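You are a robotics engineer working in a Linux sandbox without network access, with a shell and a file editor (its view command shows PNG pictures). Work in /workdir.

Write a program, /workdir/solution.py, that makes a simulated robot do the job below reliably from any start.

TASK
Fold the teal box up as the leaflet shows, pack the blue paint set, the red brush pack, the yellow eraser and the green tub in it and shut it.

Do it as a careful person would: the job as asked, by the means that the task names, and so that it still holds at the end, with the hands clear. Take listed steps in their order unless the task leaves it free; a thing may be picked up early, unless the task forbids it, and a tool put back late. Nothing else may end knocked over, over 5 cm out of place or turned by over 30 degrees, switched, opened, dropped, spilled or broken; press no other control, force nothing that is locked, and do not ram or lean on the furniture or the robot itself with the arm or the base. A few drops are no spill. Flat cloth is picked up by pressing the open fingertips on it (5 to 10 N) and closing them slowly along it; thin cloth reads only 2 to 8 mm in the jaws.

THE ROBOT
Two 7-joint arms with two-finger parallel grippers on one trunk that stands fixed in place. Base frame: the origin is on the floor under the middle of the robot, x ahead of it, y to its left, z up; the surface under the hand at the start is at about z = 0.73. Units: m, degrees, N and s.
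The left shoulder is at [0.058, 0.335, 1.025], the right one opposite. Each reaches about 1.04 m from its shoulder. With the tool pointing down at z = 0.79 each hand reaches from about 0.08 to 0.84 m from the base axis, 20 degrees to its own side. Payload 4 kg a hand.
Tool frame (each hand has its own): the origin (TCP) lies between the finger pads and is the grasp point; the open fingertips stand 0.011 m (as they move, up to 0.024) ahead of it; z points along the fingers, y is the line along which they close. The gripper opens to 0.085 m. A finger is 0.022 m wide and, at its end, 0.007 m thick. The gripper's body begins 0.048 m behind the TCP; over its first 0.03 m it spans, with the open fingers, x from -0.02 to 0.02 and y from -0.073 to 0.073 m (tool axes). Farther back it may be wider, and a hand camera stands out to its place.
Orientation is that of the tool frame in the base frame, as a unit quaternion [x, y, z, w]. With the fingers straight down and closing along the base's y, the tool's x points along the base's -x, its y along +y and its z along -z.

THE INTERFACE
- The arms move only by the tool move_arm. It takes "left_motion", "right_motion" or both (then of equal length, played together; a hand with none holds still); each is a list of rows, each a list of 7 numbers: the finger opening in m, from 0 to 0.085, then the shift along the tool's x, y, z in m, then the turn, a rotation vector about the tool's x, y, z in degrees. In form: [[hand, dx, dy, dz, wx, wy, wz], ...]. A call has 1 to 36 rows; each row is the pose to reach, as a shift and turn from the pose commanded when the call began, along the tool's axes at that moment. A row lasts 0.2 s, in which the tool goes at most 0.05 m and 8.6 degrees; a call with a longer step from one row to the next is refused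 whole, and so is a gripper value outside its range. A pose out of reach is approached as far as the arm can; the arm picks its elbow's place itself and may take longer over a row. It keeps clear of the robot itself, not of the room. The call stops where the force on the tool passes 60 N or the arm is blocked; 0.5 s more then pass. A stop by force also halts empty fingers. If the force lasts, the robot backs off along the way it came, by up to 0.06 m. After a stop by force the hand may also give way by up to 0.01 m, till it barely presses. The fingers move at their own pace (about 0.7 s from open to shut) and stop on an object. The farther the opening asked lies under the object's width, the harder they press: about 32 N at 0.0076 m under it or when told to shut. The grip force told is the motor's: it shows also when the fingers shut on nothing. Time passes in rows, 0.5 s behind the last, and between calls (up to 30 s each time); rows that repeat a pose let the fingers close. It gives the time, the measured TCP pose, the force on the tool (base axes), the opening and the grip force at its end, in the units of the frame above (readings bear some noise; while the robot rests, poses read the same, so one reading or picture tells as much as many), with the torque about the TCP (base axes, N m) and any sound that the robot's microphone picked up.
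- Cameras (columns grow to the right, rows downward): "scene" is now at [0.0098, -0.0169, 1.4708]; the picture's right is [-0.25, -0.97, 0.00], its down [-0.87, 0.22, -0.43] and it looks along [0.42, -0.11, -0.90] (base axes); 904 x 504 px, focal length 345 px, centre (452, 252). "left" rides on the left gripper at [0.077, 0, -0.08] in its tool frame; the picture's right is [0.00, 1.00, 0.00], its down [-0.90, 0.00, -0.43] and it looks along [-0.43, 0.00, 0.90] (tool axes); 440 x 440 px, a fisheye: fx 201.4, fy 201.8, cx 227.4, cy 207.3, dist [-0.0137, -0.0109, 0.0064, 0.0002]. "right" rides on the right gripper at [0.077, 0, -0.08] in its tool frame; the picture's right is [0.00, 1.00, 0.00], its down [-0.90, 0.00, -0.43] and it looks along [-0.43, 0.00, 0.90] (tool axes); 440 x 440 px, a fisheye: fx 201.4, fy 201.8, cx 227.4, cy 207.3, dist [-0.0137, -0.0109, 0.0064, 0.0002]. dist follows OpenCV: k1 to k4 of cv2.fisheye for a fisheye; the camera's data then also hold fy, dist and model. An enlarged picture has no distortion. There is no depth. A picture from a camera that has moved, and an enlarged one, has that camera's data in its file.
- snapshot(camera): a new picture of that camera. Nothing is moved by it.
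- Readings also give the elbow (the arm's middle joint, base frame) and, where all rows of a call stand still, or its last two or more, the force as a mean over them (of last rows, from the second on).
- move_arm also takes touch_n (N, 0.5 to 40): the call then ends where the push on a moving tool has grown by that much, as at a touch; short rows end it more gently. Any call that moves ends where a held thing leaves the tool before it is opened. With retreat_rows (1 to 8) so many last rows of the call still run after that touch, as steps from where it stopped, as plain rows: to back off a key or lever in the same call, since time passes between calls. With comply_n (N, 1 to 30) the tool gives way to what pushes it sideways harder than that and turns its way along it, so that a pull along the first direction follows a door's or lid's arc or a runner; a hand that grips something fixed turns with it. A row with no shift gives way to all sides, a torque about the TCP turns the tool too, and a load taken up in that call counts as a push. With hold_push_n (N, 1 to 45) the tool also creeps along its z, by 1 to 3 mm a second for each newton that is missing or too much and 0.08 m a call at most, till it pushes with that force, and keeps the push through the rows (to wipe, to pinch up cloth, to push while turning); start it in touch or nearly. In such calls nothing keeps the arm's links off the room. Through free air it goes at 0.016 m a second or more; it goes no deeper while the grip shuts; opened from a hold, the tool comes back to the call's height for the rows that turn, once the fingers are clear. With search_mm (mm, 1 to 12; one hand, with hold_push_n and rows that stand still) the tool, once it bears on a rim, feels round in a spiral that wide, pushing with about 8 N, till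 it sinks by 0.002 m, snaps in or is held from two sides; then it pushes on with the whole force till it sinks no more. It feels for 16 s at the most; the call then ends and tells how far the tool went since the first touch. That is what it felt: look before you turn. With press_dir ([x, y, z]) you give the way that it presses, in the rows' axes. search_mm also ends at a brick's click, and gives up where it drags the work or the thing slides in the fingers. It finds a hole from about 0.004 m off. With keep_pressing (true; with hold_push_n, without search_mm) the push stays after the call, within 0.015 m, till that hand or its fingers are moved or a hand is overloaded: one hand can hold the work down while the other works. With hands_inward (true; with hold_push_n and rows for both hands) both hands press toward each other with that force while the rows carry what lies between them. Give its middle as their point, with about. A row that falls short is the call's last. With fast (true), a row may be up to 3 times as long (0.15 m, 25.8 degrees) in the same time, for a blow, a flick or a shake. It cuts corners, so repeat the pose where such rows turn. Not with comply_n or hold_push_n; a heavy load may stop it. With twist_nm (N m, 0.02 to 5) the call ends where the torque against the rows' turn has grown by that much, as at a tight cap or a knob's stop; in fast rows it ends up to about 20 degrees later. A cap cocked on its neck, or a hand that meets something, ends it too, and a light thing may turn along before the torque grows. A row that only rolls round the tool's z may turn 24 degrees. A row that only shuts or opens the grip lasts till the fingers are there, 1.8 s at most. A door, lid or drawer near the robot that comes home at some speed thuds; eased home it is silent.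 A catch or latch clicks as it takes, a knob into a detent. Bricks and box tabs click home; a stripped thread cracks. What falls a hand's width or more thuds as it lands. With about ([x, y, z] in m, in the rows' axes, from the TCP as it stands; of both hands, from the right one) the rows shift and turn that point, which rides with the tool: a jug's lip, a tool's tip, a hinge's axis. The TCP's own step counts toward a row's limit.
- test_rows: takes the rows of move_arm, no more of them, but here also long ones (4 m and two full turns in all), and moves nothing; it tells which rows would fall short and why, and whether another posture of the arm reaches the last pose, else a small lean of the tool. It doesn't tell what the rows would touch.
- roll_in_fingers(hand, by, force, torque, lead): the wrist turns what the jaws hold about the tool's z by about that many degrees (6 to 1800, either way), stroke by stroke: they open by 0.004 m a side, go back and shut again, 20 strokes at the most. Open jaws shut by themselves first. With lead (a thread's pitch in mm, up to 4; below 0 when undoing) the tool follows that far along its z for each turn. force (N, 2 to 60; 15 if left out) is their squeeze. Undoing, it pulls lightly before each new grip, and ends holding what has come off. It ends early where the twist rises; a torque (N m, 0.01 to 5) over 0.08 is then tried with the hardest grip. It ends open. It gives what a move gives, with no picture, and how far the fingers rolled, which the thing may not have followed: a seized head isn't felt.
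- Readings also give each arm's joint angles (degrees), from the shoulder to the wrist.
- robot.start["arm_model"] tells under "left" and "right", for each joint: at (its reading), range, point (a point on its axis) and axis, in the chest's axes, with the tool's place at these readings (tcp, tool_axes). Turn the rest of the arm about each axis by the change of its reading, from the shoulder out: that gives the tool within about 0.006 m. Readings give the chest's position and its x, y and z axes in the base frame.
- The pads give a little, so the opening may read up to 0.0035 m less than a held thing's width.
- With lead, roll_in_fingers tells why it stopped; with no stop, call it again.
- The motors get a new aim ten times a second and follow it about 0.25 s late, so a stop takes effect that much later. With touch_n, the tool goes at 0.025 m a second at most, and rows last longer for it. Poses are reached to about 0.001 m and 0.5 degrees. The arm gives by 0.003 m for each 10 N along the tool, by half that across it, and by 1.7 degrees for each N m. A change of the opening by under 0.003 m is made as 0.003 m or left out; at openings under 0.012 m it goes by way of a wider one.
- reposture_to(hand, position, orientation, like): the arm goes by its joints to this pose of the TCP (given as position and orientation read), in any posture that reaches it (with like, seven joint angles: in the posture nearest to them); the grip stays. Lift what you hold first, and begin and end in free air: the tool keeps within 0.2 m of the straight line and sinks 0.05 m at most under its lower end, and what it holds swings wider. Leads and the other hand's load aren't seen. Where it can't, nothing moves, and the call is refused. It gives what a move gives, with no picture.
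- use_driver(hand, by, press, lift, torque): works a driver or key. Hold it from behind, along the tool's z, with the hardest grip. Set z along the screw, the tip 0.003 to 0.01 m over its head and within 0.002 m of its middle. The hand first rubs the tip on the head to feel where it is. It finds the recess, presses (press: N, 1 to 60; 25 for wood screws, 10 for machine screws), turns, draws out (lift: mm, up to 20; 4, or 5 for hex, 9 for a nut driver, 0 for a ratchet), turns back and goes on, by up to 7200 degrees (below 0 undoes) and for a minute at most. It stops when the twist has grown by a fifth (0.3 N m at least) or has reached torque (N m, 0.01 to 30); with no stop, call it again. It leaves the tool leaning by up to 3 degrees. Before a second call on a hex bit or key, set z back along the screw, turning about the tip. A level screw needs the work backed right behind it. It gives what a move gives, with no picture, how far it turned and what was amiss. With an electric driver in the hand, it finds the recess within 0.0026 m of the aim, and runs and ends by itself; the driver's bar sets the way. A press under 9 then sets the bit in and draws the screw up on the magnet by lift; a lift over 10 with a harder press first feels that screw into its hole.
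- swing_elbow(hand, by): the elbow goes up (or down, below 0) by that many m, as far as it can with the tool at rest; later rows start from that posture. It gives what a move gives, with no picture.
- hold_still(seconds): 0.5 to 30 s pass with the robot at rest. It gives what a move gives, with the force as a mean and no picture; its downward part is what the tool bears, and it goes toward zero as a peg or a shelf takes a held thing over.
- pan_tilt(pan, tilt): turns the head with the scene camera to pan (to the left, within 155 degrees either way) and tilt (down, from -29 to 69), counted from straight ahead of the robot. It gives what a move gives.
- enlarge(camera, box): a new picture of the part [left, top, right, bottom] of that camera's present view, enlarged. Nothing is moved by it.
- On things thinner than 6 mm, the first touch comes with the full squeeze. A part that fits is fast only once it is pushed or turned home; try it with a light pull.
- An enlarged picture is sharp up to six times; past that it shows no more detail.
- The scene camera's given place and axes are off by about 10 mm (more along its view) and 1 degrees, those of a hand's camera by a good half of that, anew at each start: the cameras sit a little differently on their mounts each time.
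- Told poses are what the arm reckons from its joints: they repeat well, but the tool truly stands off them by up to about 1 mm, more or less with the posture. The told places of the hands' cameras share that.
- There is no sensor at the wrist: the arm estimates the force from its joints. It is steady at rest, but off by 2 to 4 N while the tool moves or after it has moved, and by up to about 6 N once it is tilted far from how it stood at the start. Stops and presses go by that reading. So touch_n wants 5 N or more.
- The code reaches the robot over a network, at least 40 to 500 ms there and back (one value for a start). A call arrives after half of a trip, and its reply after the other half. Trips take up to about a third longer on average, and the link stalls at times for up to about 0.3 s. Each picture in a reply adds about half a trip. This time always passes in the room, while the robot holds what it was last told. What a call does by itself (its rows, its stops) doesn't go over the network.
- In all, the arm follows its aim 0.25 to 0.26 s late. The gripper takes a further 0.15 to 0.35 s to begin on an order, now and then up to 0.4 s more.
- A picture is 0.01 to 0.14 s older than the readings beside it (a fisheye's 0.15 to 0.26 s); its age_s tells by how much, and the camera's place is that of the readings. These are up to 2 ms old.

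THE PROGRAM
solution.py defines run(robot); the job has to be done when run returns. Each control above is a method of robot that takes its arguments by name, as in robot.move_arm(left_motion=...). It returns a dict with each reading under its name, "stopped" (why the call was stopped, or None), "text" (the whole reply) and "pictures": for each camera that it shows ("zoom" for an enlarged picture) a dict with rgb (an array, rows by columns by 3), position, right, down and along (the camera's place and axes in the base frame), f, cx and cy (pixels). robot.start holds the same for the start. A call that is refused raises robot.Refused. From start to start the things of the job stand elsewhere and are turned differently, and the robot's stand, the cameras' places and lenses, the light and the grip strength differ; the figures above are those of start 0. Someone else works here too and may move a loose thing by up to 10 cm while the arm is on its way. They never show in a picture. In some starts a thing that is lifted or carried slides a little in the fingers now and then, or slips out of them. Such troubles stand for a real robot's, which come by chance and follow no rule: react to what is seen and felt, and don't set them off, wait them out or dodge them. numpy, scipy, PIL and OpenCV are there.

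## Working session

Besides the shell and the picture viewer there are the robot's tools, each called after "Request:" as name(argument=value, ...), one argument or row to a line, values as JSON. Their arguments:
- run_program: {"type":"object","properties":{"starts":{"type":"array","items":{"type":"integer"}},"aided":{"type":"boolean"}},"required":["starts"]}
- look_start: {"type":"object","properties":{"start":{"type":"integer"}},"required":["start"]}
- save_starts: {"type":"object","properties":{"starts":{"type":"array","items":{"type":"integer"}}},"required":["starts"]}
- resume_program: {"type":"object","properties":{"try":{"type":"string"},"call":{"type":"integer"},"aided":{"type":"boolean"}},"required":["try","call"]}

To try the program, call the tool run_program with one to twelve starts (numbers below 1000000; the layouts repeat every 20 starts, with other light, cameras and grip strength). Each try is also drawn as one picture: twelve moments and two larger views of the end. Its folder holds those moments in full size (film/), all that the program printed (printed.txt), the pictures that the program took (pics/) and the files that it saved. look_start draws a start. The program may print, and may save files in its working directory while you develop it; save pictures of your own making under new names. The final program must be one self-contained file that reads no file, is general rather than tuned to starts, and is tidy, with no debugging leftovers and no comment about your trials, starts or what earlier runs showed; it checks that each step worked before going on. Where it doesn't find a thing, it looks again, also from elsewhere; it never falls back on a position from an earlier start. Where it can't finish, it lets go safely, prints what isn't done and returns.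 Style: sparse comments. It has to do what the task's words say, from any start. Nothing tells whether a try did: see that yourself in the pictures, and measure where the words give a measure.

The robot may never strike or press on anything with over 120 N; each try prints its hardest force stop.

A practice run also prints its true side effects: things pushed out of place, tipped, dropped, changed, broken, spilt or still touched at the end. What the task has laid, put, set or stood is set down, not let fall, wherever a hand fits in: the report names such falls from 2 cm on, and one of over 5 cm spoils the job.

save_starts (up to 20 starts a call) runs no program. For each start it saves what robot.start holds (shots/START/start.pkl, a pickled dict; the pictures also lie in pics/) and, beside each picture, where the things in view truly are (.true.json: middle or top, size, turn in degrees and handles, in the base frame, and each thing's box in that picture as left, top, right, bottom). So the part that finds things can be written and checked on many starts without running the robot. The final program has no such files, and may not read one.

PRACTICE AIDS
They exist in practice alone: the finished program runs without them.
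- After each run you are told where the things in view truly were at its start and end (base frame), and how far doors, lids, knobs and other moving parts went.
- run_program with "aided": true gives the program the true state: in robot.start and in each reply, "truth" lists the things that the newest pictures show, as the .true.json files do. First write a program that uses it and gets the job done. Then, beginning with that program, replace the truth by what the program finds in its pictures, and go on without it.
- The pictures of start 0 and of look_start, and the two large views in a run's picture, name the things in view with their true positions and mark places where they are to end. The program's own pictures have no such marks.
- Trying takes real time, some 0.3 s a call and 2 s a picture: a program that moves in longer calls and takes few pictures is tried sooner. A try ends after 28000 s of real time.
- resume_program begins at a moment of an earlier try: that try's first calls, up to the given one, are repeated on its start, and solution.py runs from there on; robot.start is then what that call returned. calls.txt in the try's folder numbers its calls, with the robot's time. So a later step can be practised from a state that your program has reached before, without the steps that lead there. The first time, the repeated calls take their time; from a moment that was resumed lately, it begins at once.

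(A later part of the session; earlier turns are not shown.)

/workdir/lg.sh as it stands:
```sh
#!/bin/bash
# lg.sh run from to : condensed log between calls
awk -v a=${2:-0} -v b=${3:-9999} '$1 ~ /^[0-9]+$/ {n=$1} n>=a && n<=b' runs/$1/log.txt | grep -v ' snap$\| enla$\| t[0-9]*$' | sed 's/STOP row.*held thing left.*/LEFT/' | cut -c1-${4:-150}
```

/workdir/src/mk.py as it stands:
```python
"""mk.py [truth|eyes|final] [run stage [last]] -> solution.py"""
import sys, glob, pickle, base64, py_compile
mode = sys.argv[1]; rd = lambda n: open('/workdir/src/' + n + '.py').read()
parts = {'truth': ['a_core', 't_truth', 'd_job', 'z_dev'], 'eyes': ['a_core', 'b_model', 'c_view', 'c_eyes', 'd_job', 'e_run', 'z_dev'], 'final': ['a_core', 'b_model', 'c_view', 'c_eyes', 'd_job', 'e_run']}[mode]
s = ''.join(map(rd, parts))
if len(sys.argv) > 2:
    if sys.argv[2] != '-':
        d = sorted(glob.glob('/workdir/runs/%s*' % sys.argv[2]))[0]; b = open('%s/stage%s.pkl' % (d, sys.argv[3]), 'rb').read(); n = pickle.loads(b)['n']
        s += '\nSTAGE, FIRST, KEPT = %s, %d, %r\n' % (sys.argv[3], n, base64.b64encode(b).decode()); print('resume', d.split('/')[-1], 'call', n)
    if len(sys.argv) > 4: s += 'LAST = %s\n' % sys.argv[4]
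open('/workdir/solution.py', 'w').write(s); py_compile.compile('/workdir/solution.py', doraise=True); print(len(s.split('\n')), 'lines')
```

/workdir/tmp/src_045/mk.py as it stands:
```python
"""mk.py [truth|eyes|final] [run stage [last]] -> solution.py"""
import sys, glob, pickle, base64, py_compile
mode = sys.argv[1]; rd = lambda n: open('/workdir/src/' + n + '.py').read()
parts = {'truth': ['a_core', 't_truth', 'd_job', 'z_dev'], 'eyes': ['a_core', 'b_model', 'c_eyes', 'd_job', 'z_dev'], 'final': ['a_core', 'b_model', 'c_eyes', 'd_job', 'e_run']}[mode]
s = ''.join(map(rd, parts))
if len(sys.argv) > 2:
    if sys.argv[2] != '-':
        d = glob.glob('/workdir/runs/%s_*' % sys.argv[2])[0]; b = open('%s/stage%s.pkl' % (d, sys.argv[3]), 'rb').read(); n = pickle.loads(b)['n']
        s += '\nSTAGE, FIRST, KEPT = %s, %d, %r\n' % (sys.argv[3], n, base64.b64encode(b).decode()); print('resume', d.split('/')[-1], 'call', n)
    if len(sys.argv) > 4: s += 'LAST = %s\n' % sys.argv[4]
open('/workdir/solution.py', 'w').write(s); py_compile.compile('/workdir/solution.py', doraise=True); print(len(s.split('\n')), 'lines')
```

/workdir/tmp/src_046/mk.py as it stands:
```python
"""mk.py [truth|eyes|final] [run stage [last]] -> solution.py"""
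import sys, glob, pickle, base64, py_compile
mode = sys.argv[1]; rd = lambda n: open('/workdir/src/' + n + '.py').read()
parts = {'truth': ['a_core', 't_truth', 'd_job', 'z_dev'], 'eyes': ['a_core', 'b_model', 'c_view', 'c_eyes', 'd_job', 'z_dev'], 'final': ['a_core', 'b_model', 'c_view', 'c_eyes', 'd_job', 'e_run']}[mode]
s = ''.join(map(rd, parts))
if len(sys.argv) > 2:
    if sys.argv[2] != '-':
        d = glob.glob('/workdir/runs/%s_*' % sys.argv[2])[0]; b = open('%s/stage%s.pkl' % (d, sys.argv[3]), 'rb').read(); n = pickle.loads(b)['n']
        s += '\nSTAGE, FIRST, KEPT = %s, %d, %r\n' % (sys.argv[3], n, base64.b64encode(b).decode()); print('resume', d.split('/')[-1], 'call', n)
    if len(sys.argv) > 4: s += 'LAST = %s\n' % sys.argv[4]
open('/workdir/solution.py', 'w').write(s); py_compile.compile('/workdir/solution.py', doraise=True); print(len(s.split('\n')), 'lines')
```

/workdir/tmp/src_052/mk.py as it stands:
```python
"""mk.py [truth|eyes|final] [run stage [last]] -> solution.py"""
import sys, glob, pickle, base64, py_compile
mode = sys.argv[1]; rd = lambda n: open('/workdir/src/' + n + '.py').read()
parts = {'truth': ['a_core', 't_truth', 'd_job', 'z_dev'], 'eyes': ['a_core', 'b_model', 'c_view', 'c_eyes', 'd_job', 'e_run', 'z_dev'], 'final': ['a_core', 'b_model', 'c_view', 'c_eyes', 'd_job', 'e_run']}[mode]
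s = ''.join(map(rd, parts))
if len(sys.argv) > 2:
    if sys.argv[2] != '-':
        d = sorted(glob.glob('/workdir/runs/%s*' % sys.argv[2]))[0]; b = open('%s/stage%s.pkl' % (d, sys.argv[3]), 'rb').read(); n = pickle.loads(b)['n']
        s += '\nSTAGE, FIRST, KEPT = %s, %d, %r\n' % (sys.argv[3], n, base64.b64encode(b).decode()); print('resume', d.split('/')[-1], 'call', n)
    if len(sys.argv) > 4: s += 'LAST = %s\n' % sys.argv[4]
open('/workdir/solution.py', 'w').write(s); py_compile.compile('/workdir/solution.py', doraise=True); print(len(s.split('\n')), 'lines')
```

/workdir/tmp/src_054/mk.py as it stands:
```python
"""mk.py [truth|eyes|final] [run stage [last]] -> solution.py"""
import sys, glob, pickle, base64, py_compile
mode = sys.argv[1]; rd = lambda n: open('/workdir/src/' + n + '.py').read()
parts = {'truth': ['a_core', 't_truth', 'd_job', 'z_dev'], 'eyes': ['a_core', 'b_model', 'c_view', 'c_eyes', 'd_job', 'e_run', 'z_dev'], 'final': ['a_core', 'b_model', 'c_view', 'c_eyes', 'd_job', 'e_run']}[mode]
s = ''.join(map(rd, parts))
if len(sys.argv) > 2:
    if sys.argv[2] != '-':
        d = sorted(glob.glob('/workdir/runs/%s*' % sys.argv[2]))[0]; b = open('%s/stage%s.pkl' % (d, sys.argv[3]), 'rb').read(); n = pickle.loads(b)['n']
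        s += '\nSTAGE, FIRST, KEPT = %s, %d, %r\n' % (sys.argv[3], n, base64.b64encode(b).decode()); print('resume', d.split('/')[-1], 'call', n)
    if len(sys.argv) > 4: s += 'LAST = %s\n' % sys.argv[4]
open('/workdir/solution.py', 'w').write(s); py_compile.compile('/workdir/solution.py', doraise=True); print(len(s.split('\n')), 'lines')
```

```bash
cd /workdir && ls runs | tail -3 && ./lg.sh 061_start51 0 400 200
```

```text
060_start43
060_start51
061_start51
289 :0 t746 T91 F90 I88 EF+ 90 EF- 90 S- 91 S+ 89 P72 EB+ 91 EB- 92
== stage 8 shut (after call 290)
    saw S- 92/91 S+ 89/89
292 stand_by:1163 t749 L12(0,170,110.4) w40.9
293 ease_side:1307 t753 L30(-83,-4,34.5) e(-2,1,-1) w29.5 B9
294 ease_side:1308 t754 L30(-83,-5,35.7) w3.2 g18 box(-2,-1 y0 t0)
295 ease_side:1309 t758 L28(-83,-6,109.5) w30.1 box(-4,-1 y0 t0)
296 stand_by:1163 t762 L12(-1,170,109.7) w30.1
    saw B 10/9 L 13/15 P 72/72 W- 87/86 W+ 87/86
298 shut:1326 t768 L16(1,98,30.6) w59.9 R6(0,-340,52.4) w0.0 g18 box(1,-1 y-0 t0) L15 W- 86
299 shut:1328 t772 R6(0,-209,160.0) w0.0 g12 box(1,1 y-0 t0) L26 W+ 86
300 shut:1329 t776 R26(-0,-139,39.9) w0.0 g12 L24 B42
301 shut:1331 t779 R6(-0,-94,58.1) w0.0 g12 B90
303 shut:1334 t787 R14(0,-30,76.9) w0.0 g12 L69
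304 shut:1339 t792 L18(0,81,142.4) w59.9
305 shut:1340 t793 L18(-0,70,104.1) w59.9
306 shut:1341 t796 R10(0,-99,26.3) w0.0 g18 L65
307 shut:1343 t799 L18(0,45,66.8) w60.8 B87 P96 L81
308 shut:1344 t802 L18(0,83,42.3) w59.9 box(0,3 y-0 t0) B90 P88 L92
310 shut:1346 t809 L16(1,191,157.2) w59.9 R2(-0,-230,147.9) w0.0 g18
    saw B 86/90 L 95/92
313 :0 t816 box(2,-2 y0 t0)
END 0.5 B 89.6 L 91.9 P 88.2 W- 87.5 W+ 87.6 S- 89.3 S+ 89.4 lid z 50.0
END 30 B 89.6 L 91.9 P 88.2 W- 87.5 W+ 87.6 S- 89.3 S+ 89.4 lid z 50.0
```

```bash
cd /workdir && python3 src/mk.py eyes && python3 dev/dry.py 1 4 2>&1 | tail -8
```

```text
1540 lines
dry 1 258 calls, 740 s
call 106 hands 14 mm attempt:1363>fold_ears:970>fold_ear_pair:957>crease:876><lambda>:957>bend_ear:949>go2:1520>play2:1507>play:143
dry 4 259 calls, 746 s
```

Request:
run_program(
  starts=[41,34,30,40,45,32,47,71],
  aided=true,
)

```text
start 41: the program ran to its end; ended at 1361 s after 616 calls; force stops 3, the hardest at 66 N; side effects: none; picture: runs/062_start41/film.png
truly, at the start (base frame, m): teal box middle [0.473, -0.249, 0.731], turned 142.0 degrees; blue paint set middle [0.421, 0.212, 0.752], turned 36.0 degrees; teal box inside top [0.471, -0.251, 0.733], turned 142.0 degrees; red brush pack middle [0.37, 0.283, 0.751], turned 36.0 degrees; yellow eraser middle [0.443, 0.109, 0.751], turned 36.0 degrees; green tub middle [0.512, 0.157, 0.76], turned 36.0 degrees; starter goods board middle [0.428, 0.202, 0.736], turned 36.0 degrees; teal box front wall middle [0.542, -0.161, 0.731], turned to -0.0 degrees (shut 90.0, open 0.0); teal box left side middle [0.557, -0.315, 0.731], turned to -0.0 degrees (shut 90.0, open 0.0); teal box right side middle [0.388, -0.183, 0.731], turned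 to -0.0 degrees (shut 90.0, open 0.0); teal box wall top middle [0.559, -0.138, 0.731], turned to -0.0 degrees (shut 90.0, open 0.0); teal box back wall middle [0.403, -0.338, 0.731], turned to -0.0 degrees (shut 90.0, open 0.0); teal box left front ear middle [0.626, -0.226, 0.731], turned to -0.0 degrees (shut 90.0, open 0.0); teal box right front ear middle [0.457, -0.095, 0.731], turned to -0.0 degrees (shut 90.0, open 0.0); teal box inner wall middle [0.577, -0.115, 0.731], turned to -0.0 degrees (shut 90.0, open 0.0); teal box left back ear middle [0.488, -0.403, 0.731], turned to 0.0 degrees (shut 90.0, open 0.0)
truly, at the end (base frame, m): teal box middle [0.526, -0.204, 0.732], turned 142.0 degrees; blue paint set middle [0.421, 0.212, 0.752], turned 36.0 degrees; teal box inside top [0.525, -0.206, 0.733], turned 142.0 degrees; red brush pack middle [0.37, 0.283, 0.751], turned 36.0 degrees; yellow eraser middle [0.443, 0.109, 0.751], turned 36.0 degrees; green tub middle [0.512, 0.157, 0.76], turned 36.0 degrees; starter goods board middle [0.428, 0.202, 0.736], turned 36.0 degrees; teal box left back ear middle [0.527, -0.347, 0.757], turned to -12.9 degrees (shut 90.0, open 0.0); teal box left lid wing middle [0.463, -0.439, 0.732], turned to 0.0 degrees (shut 90.0, open 0.0); teal box lid middle [0.389, -0.376, 0.731], turned to 0.0 degrees (shut 90.0, open 0.0); teal box lid flap middle [0.326, -0.456, 0.731], turned to 0.0 degrees (shut 90.0, open 0.0); teal box back wall middle [0.456, -0.292, 0.732], turned to -0.0 degrees (shut 90.0, open 0.0); teal box right back ear middle [0.386, -0.235, 0.756], turned to -11.3 degrees (shut 90.0, open 0.0); teal box right lid wing middle [0.311, -0.319, 0.732], turned to 0.1 degrees (shut 90.0, open 0.0); teal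 box left side middle [0.59, -0.256, 0.757], turned to 87.0 degrees (shut 90.0, open 0.0); teal box right side middle [0.459, -0.152, 0.757], turned to 82.9 degrees (shut 90.0, open 0.0)
truly, parts that move: teal box front wall turns from 90 (shut) to 0 (open) degrees: -0 at the start, -0 to 0.2 on the way, 0 at the end; teal box left side turns from 90 (shut) to 0 (open) degrees: -0 at the start, -0 to 146.5 on the way, 87 at the end; teal box right side turns from 90 (shut) to 0 (open) degrees: -0 at the start, -0 to 145.9 on the way, 82.9 at the end; teal box wall top turns from 90 (shut) to 0 (open) degrees: -0 at the start, -0 to 0.3 on the way, 0.3 at the end; teal box back wall turns from 90 (shut) to 0 (open) degrees: -0 at the start, -0.3 to -0 on the way, -0 at the end; teal box left front ear turns from 90 (shut) to 0 (open) degrees: -0 at the start, -27.9 to 0.8 on the way, -12.9 at the end; teal box right front ear turns from 90 (shut) to 0 (open) degrees: -0 at the start, -26.7 to 151.9 on the way, 89.4 at the end; teal box inner wall turns from 90 (shut) to 0 (open) degrees: -0 at the start, -0 to -0 on the way, -0 at the end
Trouble: folding the side
Trouble: folding the side
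Trouble: folding the front ear
Trouble: folding the front ear
Trouble: folding the front ear
GAVE UP fold_ears

start 34: the program ran to its end; ended at 874 s after 324 calls; force stops 0; side effects: none; picture: runs/062_start34/film.png
truly, at the start (base frame, m): teal box middle [0.56, -0.168, 0.731], turned -172.0 degrees; blue paint set middle [0.656, 0.193, 0.752], turned -76.0 degrees; teal box inside top [0.56, -0.17, 0.733], turned -172.0 degrees; red brush pack middle [0.741, 0.215, 0.751], turned -76.0 degrees; yellow eraser middle [0.551, 0.209, 0.751], turned -76.0 degrees; green tub middle [0.572, 0.128, 0.76], turned -76.0 degrees; teal box right side middle [0.453, -0.183, 0.731], turned to -0.0 degrees (shut 90.0, open 0.0); teal box front wall middle [0.544, -0.057, 0.731], turned to -0.0 degrees (shut 90.0, open 0.0); teal box right front ear middle [0.438, -0.071, 0.731], turned to -0.0 degrees (shut 90.0, open 0.0); teal box wall top middle [0.54, -0.028, 0.731], turned to -0.0 degrees (shut 90.0, open 0.0); teal box back wall middle [0.575, -0.279, 0.731], turned to -0.0 degrees (shut 90.0, open 0.0); teal box left side middle [0.666, -0.154, 0.731], turned to -0.0 degrees (shut 90.0, open 0.0); teal box inner wall middle [0.536, 0.0, 0.731], turned to -0.0 degrees (shut 90.0, open 0.0); teal box right back ear middle [0.469, -0.293, 0.731], turned to 0.0 degrees (shut 90.0, open 0.0); teal box left front ear middle [0.65, -0.042, 0.731], turned to -0.0 degrees (shut 90.0, open 0.0); teal box left back ear middle [0.681, -0.264, 0.731], turned to 0.0 degrees (shut 90.0, open 0.0)
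truly, at the end (base frame, m): teal box middle [0.458, -0.197, 0.731], turned 177.0 degrees; blue paint set middle [0.457, -0.199, 0.743], turned -3.0 degrees; teal box inside top [0.458, -0.199, 0.733], turned 177.0 degrees; red brush pack middle [0.456, -0.255, 0.742], turned -3.0 degrees; yellow eraser middle [0.434, -0.151, 0.742], turned 177.0 degrees; green tub middle [0.49, -0.15, 0.751], turned -75.0 degrees; teal box wall top middle [0.462, -0.114, 0.782], turned to 90.8 degrees (shut 90.0, open 0.0); teal box front wall middle [0.462, -0.11, 0.757], turned to 89.4 degrees (shut 90.0, open 0.0); teal box inner wall middle [0.462, -0.118, 0.757], turned to 88.4 degrees (shut 90.0, open 0.0); teal box lid flap middle [0.462, -0.121, 0.756], turned to 88.1 degrees (shut 90.0, open 0.0); teal box right front ear middle [0.41, -0.111, 0.757], turned to 89.6 degrees (shut 90.0, open 0.0); teal box back wall middle [0.454, -0.284, 0.757], turned to 89.8 degrees (shut 90.0, open 0.0); teal box left back ear middle [0.507, -0.283, 0.757], turned to 89.6 degrees (shut 90.0, open 0.0); teal box right back ear middle [0.401, -0.278, 0.757], turned to 89.6 degrees (shut 90.0, open 0.0); teal box lid middle [0.458, -0.202, 0.78], turned to 92.0 degrees (shut 90.0, open 0.0); teal box left lid wing middle [0.535, -0.204, 0.76], turned to 87.9 degrees (shut 90.0, open 0.0)
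truly, parts that move: teal box right side turns from 90 (shut) to 0 (open) degrees: -0 at the start, -0 to 149.4 on the way, 89.5 at the end; teal box front wall turns from 90 (shut) to 0 (open) degrees: -0 at the start, -0.1 to 90.9 on the way, 89.4 at the end; teal box right front ear turns from 90 (shut) to 0 (open) degrees: -0 at the start, -40 to 154.1 on the way, 89.6 at the end; teal box wall top turns from 90 (shut) to 0 (open) degrees: -0 at the start, -1.4 to 90.9 on the way, 90.8 at the end; teal box back wall turns from 90 (shut) to 0 (open) degrees: -0 at the start, -0.2 to 90.5 on the way, 89.8 at the end; teal box left side turns from 90 (shut) to 0 (open) degrees: -0 at the start, -0 to 143.8 on the way, 89.2 at the end; teal box inner wall turns from 90 (shut) to 0 (open) degrees: -0 at the start, -0 to 109.9 on the way, 88.4 at the end; teal box right back ear turns from 90 (shut) to 0 (open) degrees: 0 at the start, -39.9 to 154.5 on the way, 89.6 at the end

start 30: the program ran to its end; ended at 773 s after 317 calls; force stops 0; side effects: none; picture: runs/062_start30/film.png
truly, at the start (base frame, m): teal box middle [0.537, -0.136, 0.731], turned -156.0 degrees; blue paint set middle [0.537, 0.237, 0.752], turned 142.0 degrees; teal box inside top [0.538, -0.138, 0.733], turned -156.0 degrees; red brush pack middle [0.483, 0.168, 0.751], turned 142.0 degrees; yellow eraser middle [0.629, 0.289, 0.751], turned 142.0 degrees; green tub middle [0.563, 0.34, 0.76], turned 142.0 degrees; teal box front wall middle [0.491, -0.034, 0.731], turned to -0.0 degrees (shut 90.0, open 0.0); teal box left side middle [0.635, -0.092, 0.731], turned to -0.0 degrees (shut 90.0, open 0.0); teal box wall top middle [0.479, -0.007, 0.731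], turned to -0.0 degrees (shut 90.0, open 0.0); teal box right side middle [0.439, -0.18, 0.731], turned to -0.0 degrees (shut 90.0, open 0.0); teal box left front ear middle [0.589, 0.01, 0.731], turned to -0.0 degrees (shut 90.0, open 0.0); teal box inner wall middle [0.468, 0.019, 0.731], turned to -0.0 degrees (shut 90.0, open 0.0); teal box right front ear middle [0.393, -0.077, 0.731], turned to -0.0 degrees (shut 90.0, open 0.0); teal box back wall middle [0.583, -0.239, 0.731], turned to -0.0 degrees (shut 90.0, open 0.0); teal box left back ear middle [0.68, -0.194, 0.731], turned to 0.0 degrees (shut 90.0, open 0.0); teal box right back ear middle [0.485, -0.282, 0.731], turned to 0.0 degrees (shut 90.0, open 0.0)
truly, at the end (base frame, m): teal box middle [0.5, -0.197, 0.731], turned 170.0 degrees; blue paint set middle [0.5, -0.201, 0.743], turned 170.0 degrees; teal box inside top [0.499, -0.199, 0.733], turned 170.0 degrees; red brush pack middle [0.491, -0.256, 0.742], turned 171.0 degrees; yellow eraser middle [0.48, -0.144, 0.742], turned 170.0 degrees; green tub middle [0.534, -0.157, 0.751], turned 44.0 degrees; teal box wall top middle [0.514, -0.115, 0.783], turned to 89.6 degrees (shut 90.0, open 0.0); teal box front wall middle [0.514, -0.112, 0.757], turned to 89.4 degrees (shut 90.0, open 0.0); teal box inner wall middle [0.513, -0.119, 0.757], turned to 89.6 degrees (shut 90.0, open 0.0); teal box lid flap middle [0.513, -0.122, 0.757], turned to 88.5 degrees (shut 90.0, open 0.0); teal box right front ear middle [0.462, -0.106, 0.757], turned to 89.6 degrees (shut 90.0, open 0.0); teal box back wall middle [0.485, -0.282, 0.757], turned to 90.0 degrees (shut 90.0, open 0.0); teal box left back ear middle [0.538, -0.288, 0.757], turned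 to 89.6 degrees (shut 90.0, open 0.0); teal box right back ear middle [0.433, -0.27, 0.757], turned to 89.6 degrees (shut 90.0, open 0.0); teal box lid middle [0.499, -0.202, 0.78], turned to 91.7 degrees (shut 90.0, open 0.0); teal box left lid wing middle [0.576, -0.213, 0.76], turned to 87.9 degrees (shut 90.0, open 0.0)
truly, parts that move: teal box front wall turns from 90 (shut) to 0 (open) degrees: -0 at the start, -0.1 to 90.8 on the way, 89.4 at the end; teal box left side turns from 90 (shut) to 0 (open) degrees: -0 at the start, -0 to 144.8 on the way, 89.2 at the end; teal box wall top turns from 90 (shut) to 0 (open) degrees: -0 at the start, -1.6 to 93.2 on the way, 89.6 at the end; teal box right side turns from 90 (shut) to 0 (open) degrees: -0 at the start, -0.6 to 147.1 on the way, 89.2 at the end; teal box left front ear turns from 90 (shut) to 0 (open) degrees: -0 at the start, -24.1 to 147.5 on the way, 89.6 at the end; teal box inner wall turns from 90 (shut) to 0 (open) degrees: -0 at the start, -0 to 109.8 on the way, 89.6 at the end; teal box right front ear turns from 90 (shut) to 0 (open) degrees: -0 at the start, -28.4 to 157.4 on the way, 89.6 at the end; teal box back wall turns from 90 (shut) to 0 (open) degrees: -0 at the start, -0.9 to 90.5 on the way, 90 at the end

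start 40: the program ran to its end; ended at 803 s after 324 calls; force stops 0; side effects: none; picture: runs/062_start40/film.png
truly, at the start (base frame, m): teal box middle [0.525, -0.21, 0.731], turned 147.0 degrees; blue paint set middle [0.664, 0.217, 0.752], turned -10.0 degrees; teal box inside top [0.524, -0.211, 0.733], turned 147.0 degrees; red brush pack middle [0.68, 0.304, 0.751], turned -10.0 degrees; yellow eraser middle [0.606, 0.129, 0.751], turned -10.0 degrees; green tub middle [0.689, 0.114, 0.76], turned -10.0 degrees; teal box right side middle [0.435, -0.151, 0.731], turned to 0.0 degrees (shut 90.0, open 0.0); teal box front wall middle [0.586, -0.116, 0.731], turned to -0.0 degrees (shut 90.0, open 0.0); teal box back wall middle [0.463, -0.304, 0.731], turned to -0.0 degrees (shut 90.0, open 0.0); teal box right front ear middle [0.497, -0.057, 0.731], turned to -0.0 degrees (shut 90.0, open 0.0); teal box wall top middle [0.602, -0.092, 0.731], turned to -0.0 degrees (shut 90.0, open 0.0); teal box left side middle [0.614, -0.268, 0.731], turned to -0.0 degrees (shut 90.0, open 0.0); teal box right back ear middle [0.374, -0.245, 0.731], turned to 0.0 degrees (shut 90.0, open 0.0); teal box inner wall middle [0.618, -0.068, 0.731], turned to -0.0 degrees (shut 90.0, open 0.0); teal box left front ear middle [0.676, -0.174, 0.731], turned to -0.0 degrees (shut 90.0, open 0.0); teal box left back ear middle [0.553, -0.362, 0.731], turned to 0.0 degrees (shut 90.0, open 0.0)
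truly, at the end (base frame, m): teal box middle [0.458, -0.2, 0.731], turned 176.0 degrees; blue paint set middle [0.46, -0.206, 0.743], turned -5.0 degrees; teal box inside top [0.457, -0.202, 0.733], turned 176.0 degrees; red brush pack middle [0.454, -0.258, 0.742], turned -5.0 degrees; yellow eraser middle [0.433, -0.156, 0.742], turned -5.0 degrees; green tub middle [0.489, -0.162, 0.751], turned -13.0 degrees; teal box wall top middle [0.464, -0.117, 0.783], turned to 89.9 degrees (shut 90.0, open 0.0); teal box front wall middle [0.464, -0.114, 0.757], turned to 89.4 degrees (shut 90.0, open 0.0); teal box inner wall middle [0.463, -0.121, 0.757], turned to 89.3 degrees (shut 90.0, open 0.0); teal box lid flap middle [0.463, -0.124, 0.757], turned to 88.6 degrees (shut 90.0, open 0.0); teal box right front ear middle [0.411, -0.113, 0.757], turned to 89.6 degrees (shut 90.0, open 0.0); teal box back wall middle [0.451, -0.287, 0.757], turned to 90.0 degrees (shut 90.0, open 0.0); teal box left back ear middle [0.505, -0.287, 0.757], turned to 89.6 degrees (shut 90.0, open 0.0); teal box right back ear middle [0.398, -0.279, 0.757], turned to 89.6 degrees (shut 90.0, open 0.0); teal box lid middle [0.457, -0.205, 0.78], turned to 91.6 degrees (shut 90.0, open 0.0); teal box right lid wing middle [0.38, -0.197, 0.76], turned to 88.0 degrees (shut 90.0, open 0.0)
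truly, parts that move: teal box right side turns from 90 (shut) to 0 (open) degrees: 0 at the start, 0 to 148.6 on the way, 89.2 at the end; teal box front wall turns from 90 (shut) to 0 (open) degrees: -0 at the start, -0.1 to 90.9 on the way, 89.4 at the end; teal box back wall turns from 90 (shut) to 0 (open) degrees: -0 at the start, -0.6 to 90.5 on the way, 90 at the end; teal box right front ear turns from 90 (shut) to 0 (open) degrees: -0 at the start, -36.2 to 155.8 on the way, 89.6 at the end; teal box wall top turns from 90 (shut) to 0 (open) degrees: -0 at the start, -1.5 to 90 on the way, 89.9 at the end; teal box left side turns from 90 (shut) to 0 (open) degrees: -0 at the start, -0 to 144.4 on the way, 89.2 at the end; teal box right back ear turns from 90 (shut) to 0 (open) degrees: 0 at the start, -36.1 to 156.1 on the way, 89.6 at the end; teal box inner wall turns from 90 (shut) to 0 (open) degrees: -0 at the start, -0 to 109.5 on the way, 89.3 at the end

start 45: the program ran to its end; ended at 809 s after 321 calls; force stops 0; side effects: none; picture: runs/062_start45/film.png
truly, at the start (base frame, m): teal box middle [0.39, -0.053, 0.731], turned 172.0 degrees; blue paint set middle [0.529, 0.292, 0.752], turned -140.0 degrees; teal box inside top [0.39, -0.055, 0.733], turned 172.0 degrees; red brush pack middle [0.586, 0.225, 0.751], turned -140.0 degrees; yellow eraser middle [0.498, 0.393, 0.751], turned -140.0 degrees; green tub middle [0.434, 0.339, 0.76], turned -140.0 degrees; starter goods board middle [0.521, 0.301, 0.736], turned -140.0 degrees; teal box right side middle [0.284, -0.038, 0.731], turned to -0.0 degrees (shut 90.0, open 0.0); teal box front wall middle [0.406, 0.058, 0.731], turned to -0.0 degrees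 (shut 90.0, open 0.0); teal box back wall middle [0.375, -0.164, 0.731], turned to -0.0 degrees (shut 90.0, open 0.0); teal box left side middle [0.496, -0.068, 0.731], turned to -0.0 degrees (shut 90.0, open 0.0); teal box wall top middle [0.41, 0.087, 0.731], turned to -0.0 degrees (shut 90.0, open 0.0); teal box right front ear middle [0.3, 0.073, 0.731], turned to -0.0 degrees (shut 90.0, open 0.0); teal box right back ear middle [0.269, -0.149, 0.731], turned to 0.0 degrees (shut 90.0, open 0.0); teal box left front ear middle [0.512, 0.044, 0.731], turned to -0.0 degrees (shut 90.0, open 0.0); teal box inner wall middle [0.414, 0.115, 0.731], turned to -0.0 degrees (shut 90.0, open 0.0)
truly, at the end (base frame, m): teal box middle [0.406, -0.165, 0.731], turned -178.0 degrees; blue paint set middle [0.408, -0.169, 0.743], turned -177.0 degrees; teal box inside top [0.406, -0.167, 0.733], turned -178.0 degrees; red brush pack middle [0.405, -0.224, 0.742], turned -178.0 degrees; yellow eraser middle [0.373, -0.12, 0.742], turned -178.0 degrees; green tub middle [0.434, -0.117, 0.751], turned -141.0 degrees; teal box wall top middle [0.402, -0.082, 0.782], turned to 90.9 degrees (shut 90.0, open 0.0); teal box front wall middle [0.402, -0.078, 0.757], turned to 89.4 degrees (shut 90.0, open 0.0); teal box inner wall middle [0.402, -0.086, 0.757], turned to 88.3 degrees (shut 90.0, open 0.0); teal box lid flap middle [0.403, -0.089, 0.758], turned to 89.5 degrees (shut 90.0, open 0.0); teal box right front ear middle [0.35, -0.084, 0.757], turned to 89.6 degrees (shut 90.0, open 0.0); teal box back wall middle [0.409, -0.252, 0.757], turned to 90.3 degrees (shut 90.0, open 0.0); teal box right back ear middle [0.356, -0.25, 0.757], turned to 90.7 degrees (shut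 90.0, open 0.0); teal box left back ear middle [0.462, -0.246, 0.757], turned to 90.8 degrees (shut 90.0, open 0.0); teal box lid middle [0.406, -0.17, 0.781], turned to 90.8 degrees (shut 90.0, open 0.0); teal box left lid wing middle [0.483, -0.164, 0.761], turned to 88.3 degrees (shut 90.0, open 0.0)
truly, parts that move: teal box right side turns from 90 (shut) to 0 (open) degrees: -0 at the start, -0 to 145.8 on the way, 89.2 at the end; teal box front wall turns from 90 (shut) to 0 (open) degrees: -0 at the start, -0.1 to 90.8 on the way, 89.4 at the end; teal box back wall turns from 90 (shut) to 0 (open) degrees: -0 at the start, -0.7 to 90.5 on the way, 90.3 at the end; teal box left side turns from 90 (shut) to 0 (open) degrees: -0 at the start, -0 to 146.4 on the way, 89.4 at the end; teal box wall top turns from 90 (shut) to 0 (open) degrees: -0 at the start, -1.6 to 90.9 on the way, 90.9 at the end; teal box right front ear turns from 90 (shut) to 0 (open) degrees: -0 at the start, -26.5 to 151.9 on the way, 89.6 at the end; teal box right back ear turns from 90 (shut) to 0 (open) degrees: 0 at the start, -26.4 to 153.8 on the way, 90.7 at the end; teal box left front ear turns from 90 (shut) to 0 (open) degrees: -0 at the start, -27.9 to 149.1 on the way, 89.6 at the end

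start 32: the program ran to its end; ended at 843 s after 347 calls; force stops 0; side effects: none; picture: runs/062_start32/film.png
truly, at the start (base frame, m): teal box middle [0.511, -0.265, 0.731], turned -156.0 degrees; blue paint set middle [0.472, 0.223, 0.752], turned 3.0 degrees; teal box inside top [0.512, -0.267, 0.733], turned -156.0 degrees; red brush pack middle [0.467, 0.311, 0.751], turned 3.0 degrees; yellow eraser middle [0.435, 0.124, 0.751], turned 3.0 degrees; green tub middle [0.519, 0.129, 0.76], turned 3.0 degrees; teal box front wall middle [0.465, -0.163, 0.731], turned to -0.0 degrees (shut 90.0, open 0.0); teal box wall top middle [0.453, -0.137, 0.731], turned to -0.0 degrees (shut 90.0, open 0.0); teal box right side middle [0.414, -0.309, 0.731], turned to -0.0 degrees (shut 90.0, open 0.0); teal box left side middle [0.609, -0.221, 0.731], turned to -0.0 degrees (shut 90.0, open 0.0); teal box right front ear middle [0.367, -0.207, 0.731], turned to -0.0 degrees (shut 90.0, open 0.0); teal box inner wall middle [0.441, -0.111, 0.731], turned to -0.0 degrees (shut 90.0, open 0.0); teal box left front ear middle [0.562, -0.118, 0.731], turned to -0.0 degrees (shut 90.0, open 0.0); starter goods board middle [0.473, 0.211, 0.736], turned 3.0 degrees; teal box back wall middle [0.558, -0.367, 0.731], turned to -0.0 degrees (shut 90.0, open 0.0); teal box right back ear middle [0.46, -0.411, 0.731], turned to 0.0 degrees (shut 90.0, open 0.0)
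truly, at the end (base frame, m): teal box middle [0.462, -0.193, 0.731], turned 176.0 degrees; blue paint set middle [0.465, -0.195, 0.743], turned -4.0 degrees; teal box inside top [0.461, -0.195, 0.733], turned 176.0 degrees; red brush pack middle [0.462, -0.25, 0.742], turned -3.0 degrees; yellow eraser middle [0.437, -0.145, 0.742], turned -4.0 degrees; green tub middle [0.494, -0.151, 0.751], turned 2.0 degrees; teal box wall top middle [0.467, -0.11, 0.782], turned to 90.6 degrees (shut 90.0, open 0.0); teal box front wall middle [0.467, -0.106, 0.757], turned to 89.4 degrees (shut 90.0, open 0.0); teal box inner wall middle [0.467, -0.113, 0.757], turned to 88.6 degrees (shut 90.0, open 0.0); teal box lid flap middle [0.466, -0.117, 0.756], turned to 88.2 degrees (shut 90.0, open 0.0); teal box right front ear middle [0.415, -0.106, 0.757], turned to 89.6 degrees (shut 90.0, open 0.0); teal box back wall middle [0.456, -0.279, 0.757], turned to 90.1 degrees (shut 90.0, open 0.0); teal box left back ear middle [0.509, -0.28, 0.757], turned to 89.7 degrees (shut 90.0, open 0.0); teal box right back ear middle [0.403, -0.273, 0.757], turned to 89.7 degrees (shut 90.0, open 0.0); teal box lid middle [0.461, -0.198, 0.78], turned to 92.0 degrees (shut 90.0, open 0.0); teal box left lid wing middle [0.539, -0.2, 0.76], turned to 87.9 degrees (shut 90.0, open 0.0)
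truly, parts that move: teal box front wall turns from 90 (shut) to 0 (open) degrees: -0 at the start, -0.1 to 90.7 on the way, 89.4 at the end; teal box wall top turns from 90 (shut) to 0 (open) degrees: -0 at the start, -1.6 to 91 on the way, 90.6 at the end; teal box right side turns from 90 (shut) to 0 (open) degrees: -0 at the start, -0.1 to 146.2 on the way, 89.3 at the end; teal box left side turns from 90 (shut) to 0 (open) degrees: -0 at the start, -0 to 145.3 on the way, 89.2 at the end; teal box right front ear turns from 90 (shut) to 0 (open) degrees: -0 at the start, -27.9 to 148.7 on the way, 89.6 at the end; teal box inner wall turns from 90 (shut) to 0 (open) degrees: -0 at the start, -0 to 109.5 on the way, 88.6 at the end; teal box left front ear turns from 90 (shut) to 0 (open) degrees: -0 at the start, -25.3 to 147.8 on the way, 89.6 at the end; teal box back wall turns from 90 (shut) to 0 (open) degrees: -0 at the start, -0.8 to 90.5 on the way, 90.1 at the end

start 47: the program ran to its end; ended at 922 s after 392 calls; force stops 0; side effects: none; picture: runs/062_start47/film.png
truly, at the start (base frame, m): teal box middle [0.497, -0.15, 0.731], turned -171.0 degrees; blue paint set middle [0.565, 0.235, 0.752], turned -163.0 degrees; teal box inside top [0.497, -0.152, 0.733], turned -171.0 degrees; red brush pack middle [0.591, 0.151, 0.751], turned -163.0 degrees; yellow eraser middle [0.576, 0.34, 0.751], turned -163.0 degrees; green tub middle [0.496, 0.315, 0.76], turned -163.0 degrees; teal box front wall middle [0.479, -0.039, 0.731], turned to -0.0 degrees (shut 90.0, open 0.0); teal box left front ear middle [0.585, -0.022, 0.731], turned to -0.0 degrees (shut 90.0, open 0.0); teal box left side middle [0.603, -0.133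, 0.731], turned to -0.0 degrees (shut 90.0, open 0.0); teal box wall top middle [0.475, -0.011, 0.731], turned to -0.0 degrees (shut 90.0, open 0.0); teal box inner wall middle [0.47, 0.017, 0.731], turned to -0.0 degrees (shut 90.0, open 0.0); teal box right front ear middle [0.374, -0.056, 0.731], turned to -0.0 degrees (shut 90.0, open 0.0); starter goods board middle [0.561, 0.247, 0.736], turned -163.0 degrees; teal box right side middle [0.391, -0.167, 0.731], turned to -0.0 degrees (shut 90.0, open 0.0); teal box back wall middle [0.515, -0.261, 0.731], turned to -0.0 degrees (shut 90.0, open 0.0); teal box left back ear middle [0.621, -0.243, 0.731], turned to 0.0 degrees (shut 90.0, open 0.0)
truly, at the end (base frame, m): teal box middle [0.475, -0.191, 0.731], turned 169.0 degrees; blue paint set middle [0.565, 0.235, 0.752], turned -163.0 degrees; teal box inside top [0.475, -0.193, 0.733], turned 169.0 degrees; red brush pack middle [0.591, 0.151, 0.751], turned -163.0 degrees; yellow eraser middle [0.576, 0.34, 0.751], turned -163.0 degrees; green tub middle [0.496, 0.315, 0.76], turned -163.0 degrees; teal box lid middle [0.433, -0.407, 0.732], turned to -0.0 degrees (shut 90.0, open 0.0); teal box lid flap middle [0.414, -0.507, 0.731], turned to 0.0 degrees (shut 90.0, open 0.0); teal box right lid wing middle [0.338, -0.391, 0.732], turned to 0.1 degrees (shut 90.0, open 0.0); teal box right back ear middle [0.405, -0.262, 0.76], turned to 90.9 degrees (shut 90.0, open 0.0); teal box left lid wing middle [0.528, -0.428, 0.732], turned to 0.0 degrees (shut 90.0, open 0.0); teal box left back ear middle [0.513, -0.283, 0.759], turned to 90.3 degrees (shut 90.0, open 0.0); teal box back wall middle [0.454, -0.302, 0.732], turned to 0.0 degrees (shut 90.0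, open 0.0); starter goods board middle [0.561, 0.247, 0.736], turned -163.0 degrees; teal box right side middle [0.392, -0.175, 0.757], turned to 83.7 degrees (shut 90.0, open 0.0); teal box left side middle [0.557, -0.207, 0.757], turned to 86.2 degrees (shut 90.0, open 0.0)
truly, parts that move: teal box front wall turns from 90 (shut) to 0 (open) degrees: -0 at the start, -0.1 to 92 on the way, 52.5 at the end; teal box left front ear turns from 90 (shut) to 0 (open) degrees: -0 at the start, -22.6 to 146.8 on the way, 86.7 at the end; teal box left side turns from 90 (shut) to 0 (open) degrees: -0 at the start, -0 to 144.3 on the way, 86.2 at the end; teal box wall top turns from 90 (shut) to 0 (open) degrees: -0 at the start, -1.3 to 68.1 on the way, 37.2 at the end; teal box inner wall turns from 90 (shut) to 0 (open) degrees: -0 at the start, -0 to 121.5 on the way, 72.2 at the end; teal box right front ear turns from 90 (shut) to 0 (open) degrees: -0 at the start, -11.4 to 157.7 on the way, 87.9 at the end; teal box right side turns from 90 (shut) to 0 (open) degrees: -0 at the start, -0 to 140.1 on the way, 83.7 at the end; teal box back wall turns from 90 (shut) to 0 (open) degrees: -0 at the start, -0.3 to 0.1 on the way, 0 at the end
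Trouble: locking the front wall
Trouble: locking the front wall
Trouble: locking the front wall
GAVE UP fold_front

start 71: the program ran to its end; ended at 807 s after 339 calls; force stops 0; side effects: none; picture: runs/062_start71/film.png
truly, at the start (base frame, m): teal box middle [0.552, -0.187, 0.731], turned 142.0 degrees; blue paint set middle [0.643, 0.187, 0.752], turned 77.0 degrees; teal box inside top [0.551, -0.189, 0.733], turned 142.0 degrees; red brush pack middle [0.557, 0.206, 0.751], turned 77.0 degrees; yellow eraser middle [0.728, 0.124, 0.751], turned 77.0 degrees; green tub middle [0.746, 0.206, 0.76], turned 77.0 degrees; starter goods board middle [0.654, 0.184, 0.736], turned 77.0 degrees; teal box right side middle [0.468, -0.121, 0.731], turned to 0.0 degrees (shut 90.0, open 0.0); teal box right back ear middle [0.399, -0.209, 0.731], turned to 0.0 degrees (shut 90.0, open 0.0); teal box right front ear middle [0.538, -0.033, 0.731], turned to -0.0 degrees (shut 90.0, open 0.0); teal box back wall middle [0.482, -0.276, 0.731], turned to -0.0 degrees (shut 90.0, open 0.0); teal box front wall middle [0.622, -0.099, 0.731], turned to -0.0 degrees (shut 90.0, open 0.0); teal box right lid wing middle [0.338, -0.302, 0.731], turned to 0.0 degrees (shut 90.0, open 0.0); teal box wall top middle [0.64, -0.077, 0.731], turned to -0.0 degrees (shut 90.0, open 0.0); teal box inner wall middle [0.657, -0.054, 0.731], turned to -0.0 degrees (shut 90.0, open 0.0); teal box lid middle [0.416, -0.359, 0.731], turned to -0.0 degrees (shut 90.0, open 0.0)
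truly, at the end (base frame, m): teal box middle [0.496, -0.193, 0.731], turned 172.0 degrees; blue paint set middle [0.497, -0.196, 0.743], turned -9.0 degrees; teal box inside top [0.496, -0.195, 0.733], turned 172.0 degrees; red brush pack middle [0.49, -0.251, 0.742], turned -8.0 degrees; yellow eraser middle [0.474, -0.146, 0.742], turned -9.0 degrees; green tub middle [0.532, -0.155, 0.751], turned 36.0 degrees; teal box wall top middle [0.508, -0.111, 0.783], turned to 89.7 degrees (shut 90.0, open 0.0); teal box front wall middle [0.509, -0.107, 0.757], turned to 89.4 degrees (shut 90.0, open 0.0); teal box inner wall middle [0.508, -0.115, 0.757], turned to 89.5 degrees (shut 90.0, open 0.0); teal box lid flap middle [0.507, -0.118, 0.758], turned to 89.1 degrees (shut 90.0, open 0.0); teal box right front ear middle [0.456, -0.103, 0.757], turned to 89.6 degrees (shut 90.0, open 0.0); teal box back wall middle [0.483, -0.279, 0.757], turned to 90.2 degrees (shut 90.0, open 0.0); teal box right back ear middle [0.431, -0.268, 0.757], turned to 89.8 degrees (shut 90.0, open 0.0); teal box left back ear middle [0.536, -0.284, 0.757], turned to 89.8 degrees (shut 90.0, open 0.0); teal box lid middle [0.495, -0.198, 0.781], turned to 91.1 degrees (shut 90.0, open 0.0); teal box left lid wing middle [0.572, -0.207, 0.761], turned to 87.9 degrees (shut 90.0, open 0.0)
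truly, parts that move: teal box right side turns from 90 (shut) to 0 (open) degrees: 0 at the start, 0 to 147 on the way, 89.2 at the end; teal box right back ear turns from 90 (shut) to 0 (open) degrees: 0 at the start, -27.9 to 155.5 on the way, 89.8 at the end; teal box right front ear turns from 90 (shut) to 0 (open) degrees: -0 at the start, -27.9 to 149.7 on the way, 89.6 at the end; teal box back wall turns from 90 (shut) to 0 (open) degrees: -0 at the start, -0.8 to 90.5 on the way, 90.2 at the end; teal box front wall turns from 90 (shut) to 0 (open) degrees: -0 at the start, -0.1 to 90.7 on the way, 89.4 at the end; teal box right lid wing turns from 90 (shut) to 0 (open) degrees: 0 at the start, 0 to 144 on the way, 87.4 at the end; teal box wall top turns from 90 (shut) to 0 (open) degrees: -0 at the start, -1.5 to 94.4 on the way, 89.7 at the end; teal box inner wall turns from 90 (shut) to 0 (open) degrees: -0 at the start, -0 to 110 on the way, 89.5 at the end
```

```bash
cd /workdir && ./lg.sh 062_start41 28 112 190 | cut -c1-190 | head -75
```

```text
== stage 1 place_blank (after call 28)
 29 aside:771 t83 L12(-335,360,285.9) w0.0 g36
 30 aside:771 t84 R8(71,-162,285.6) w0.0 g36
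 31 set_elbow:211 t86 R18(71,-162,285.7) e(-1,-2,0) w0.0 g36
 33 place_blank:863 t89 R20(60,-39,129.6) w30.0
 34 set_elbow:211 t91 R36(60,-39,129.3) J7=-165 w30.0
 35 place_blank:865 t95 L42(-127,0,52.5) w30.0 R42(127,-0,53.2) w30.0
 37 carry:833 t98 L40(-128,-0,28.0) w30.0 R42(127,1,28.4) w30.0
 38 carry:835 t99 L40(-126,1,4.8) e(1,1,4) F(-2,-0,7) w30.0 R42(127,-0,3.7) e(0,-1,3) F(1,-0,7) w30.0
 39 carry:836 t101 L42(-116,-1,5.4) e(-6,-1,-4) F(-9,-1,-0) w31.2 g5 R40(117,-1,9.7) e(6,-1,1) F(9,0,-1) w31.2 g5
 40 carry:840 t106 L36(-143,-44,6.8) e(-5,-5,-1) F(-7,-7,-1) w31.2 g6 R46(41,99,4.9) e(5,2,1) F(8,5,0) w31.2 g5 box(-50,28 y38 t0)
 41 carry:844 t107 L34(-127,1,7.5) w30.0 R48(127,0,3.9) w30.0 box(1,-0 y0 t0)
 42 carry:845 t109 L30(-97,130,98.5) w30.0 R48(127,-0,33.6) w30.0
 43 aside:771 t113 L12(-19,436,286.1) w0.0 g36
 44 aside:771 t116 R38(-22,-225,285.5) e(-2,0,-0) w0.0 g36
 45 set_elbow:211 t118 R18(-22,-225,285.8) e(-2,1,0) w0.0 g36
== stage 2 fold_sides (after call 46)
 47 bend_side:903 t124 L2(-127,35,93.1) J7=-169 w30.0
 48 hold:756 t126 R32(19,-54,81.3) w49.8
 50 hold:759 t129 R32(19,-54,13.8) w49.8
 51 hold:762 t130 R30(19,-55,5.9) e(1,0,8) F(-2,1,22) w50.5 g4
 52 hold:764 t132 R30(18,-55,6.0) e(6,-0,11) F(2,1,27) w51.7 g8
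 54 crack:889 t134 L-6(-127,35,27.7) J7=-163 w30.0
 55 crack:891 t136 L-10(-118,33,4.4) e(-6,-1,4) F(-9,-1,7) w30.8 g4
 56 crack:892 t141 L-10(-84,35,38.6) w30.0 box(5,-1 y-2 t0)
 57 crack:896 t142 L-10(-127,35,29.0) w30.0
 58 crack:889 t143 L-10(-127,35,28.8) w30.0
 59 crack:891 t146 L-10(-114,33,4.2) e(-3,-2,3) F(-6,-1,7) w30.4 g2
 60 crack:892 t150 L-10(-84,35,37.6) w30.0
 61 crack:896 t152 L-10(-127,34,28.1) w30.0
 62 crack:889 t153 L-10(-127,35,28.0) w30.0
 63 crack:891 t155 L-10(-113,33,4.3) e(-2,-2,3) F(-5,-1,8) w30.4
 64 crack:892 t160 L-10(-83,35,35.6) w30.0 box(7,0 y-3 t0)
 65 crack:896 t161 L-10(-127,35,28.5) w30.0
 66 bend_side:913 t163 L-10(-112,35,4.4) w30.0
 67 bend_side:914 t166 L-10(-85,34,34.2) w30.0
 68 bend_side:916 t170 L-12(-32,35,24.2) w30.0
 70 bend_side:928 t173 L-12(-33,34,28.1) w30.0
 74 bend_side:929 t186 L-10(-87,34,82.8) w30.0
 75 park:746 t187 L-10(-87,34,85.1) e(-92,-136,-25) w30.0 R32(12,-56,49.6) e(12,107,-62) w49.8 box(4,0 y-3 t0) LEFT
 76 park:746 t189 L-4(-1,170,110.4) w30.0 R22(1,-170,110.6) w49.8
 77 set_elbow:211 t191 L10(-1,170,110.5) w30.0
    saw S- -0/0
 79 bend_side:903 t194 L2(-127,35,93.2) J7=-164 w30.0 box(-1,0 y1 t0)
 80 hold:756 t196 R30(17,-55,80.7) w49.8
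 82 hold:759 t198 R30(17,-55,12.1) w49.8
 83 hold:762 t200 R30(19,-55,5.8) e(1,-0,7) F(-3,0,20) w50.5 g4
 84 hold:764 t201 R30(18,-55,5.8) e(5,-0,12) F(2,-0,30) w51.7 g9
 86 crack:889 t204 L-6(-128,35,28.0) w30.0
 87 crack:891 t206 L-6(-118,33,4.4) e(-6,-2,3) F(-10,1,6) w31.2 g5
 88 crack:892 t211 L-6(-84,35,38.8) w30.0 box(5,-0 y-2 t0)
 89 crack:896 t212 L-6(-127,34,29.0) w30.0
 90 crack:889 t213 L-6(-127,35,28.6) w30.0
 91 crack:891 t216 L-6(-113,33,4.5) e(-2,-2,4) F(-3,-1,6) w30.4
 92 crack:892 t220 L-6(-84,35,38.2) w30.0
 93 crack:896 t222 L-6(-127,35,28.3) w30.0
 94 crack:889 t222 L-6(-127,35,28.3) w30.0
 95 crack:891 t225 L-6(-115,34,4.4) e(-3,-1,3) F(-5,-1,8) w30.4 g2
 96 crack:892 t230 L-6(-82,35,35.5) w30.0 box(7,1 y-3 t0)
 97 crack:896 t231 L-6(-128,35,28.5) w30.0
 98 bend_side:913 t233 L-6(-112,35,4.3) w30.0
 99 bend_side:914 t236 L-4(-85,35,34.3) w30.0
100 bend_side:916 t239 L-6(-31,35,24.4) w30.0
102 bend_side:928 t242 L-6(-33,35,26.9) w30.0
106 bend_side:929 t255 L-6(-86,35,82.6) w30.0
107 park:746 t256 L-6(-86,35,85.1) e(-91,-135,-25) w30.0 R30(12,-56,55.1) e(12,107,-56) w49.8 box(5,-0 y-3 t0) LEFT
108 park:746 t259 L0(-1,170,109.8) w30.0 R20(-0,-170,110.2) w49.8
    saw S- -0/0
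110 bend_side:903 t262 L-4(-126,35,92.1) w30.0 box(0,-0 y0 t0)
111 hold:756 t263 R30(19,-55,81.3) w49.8
```

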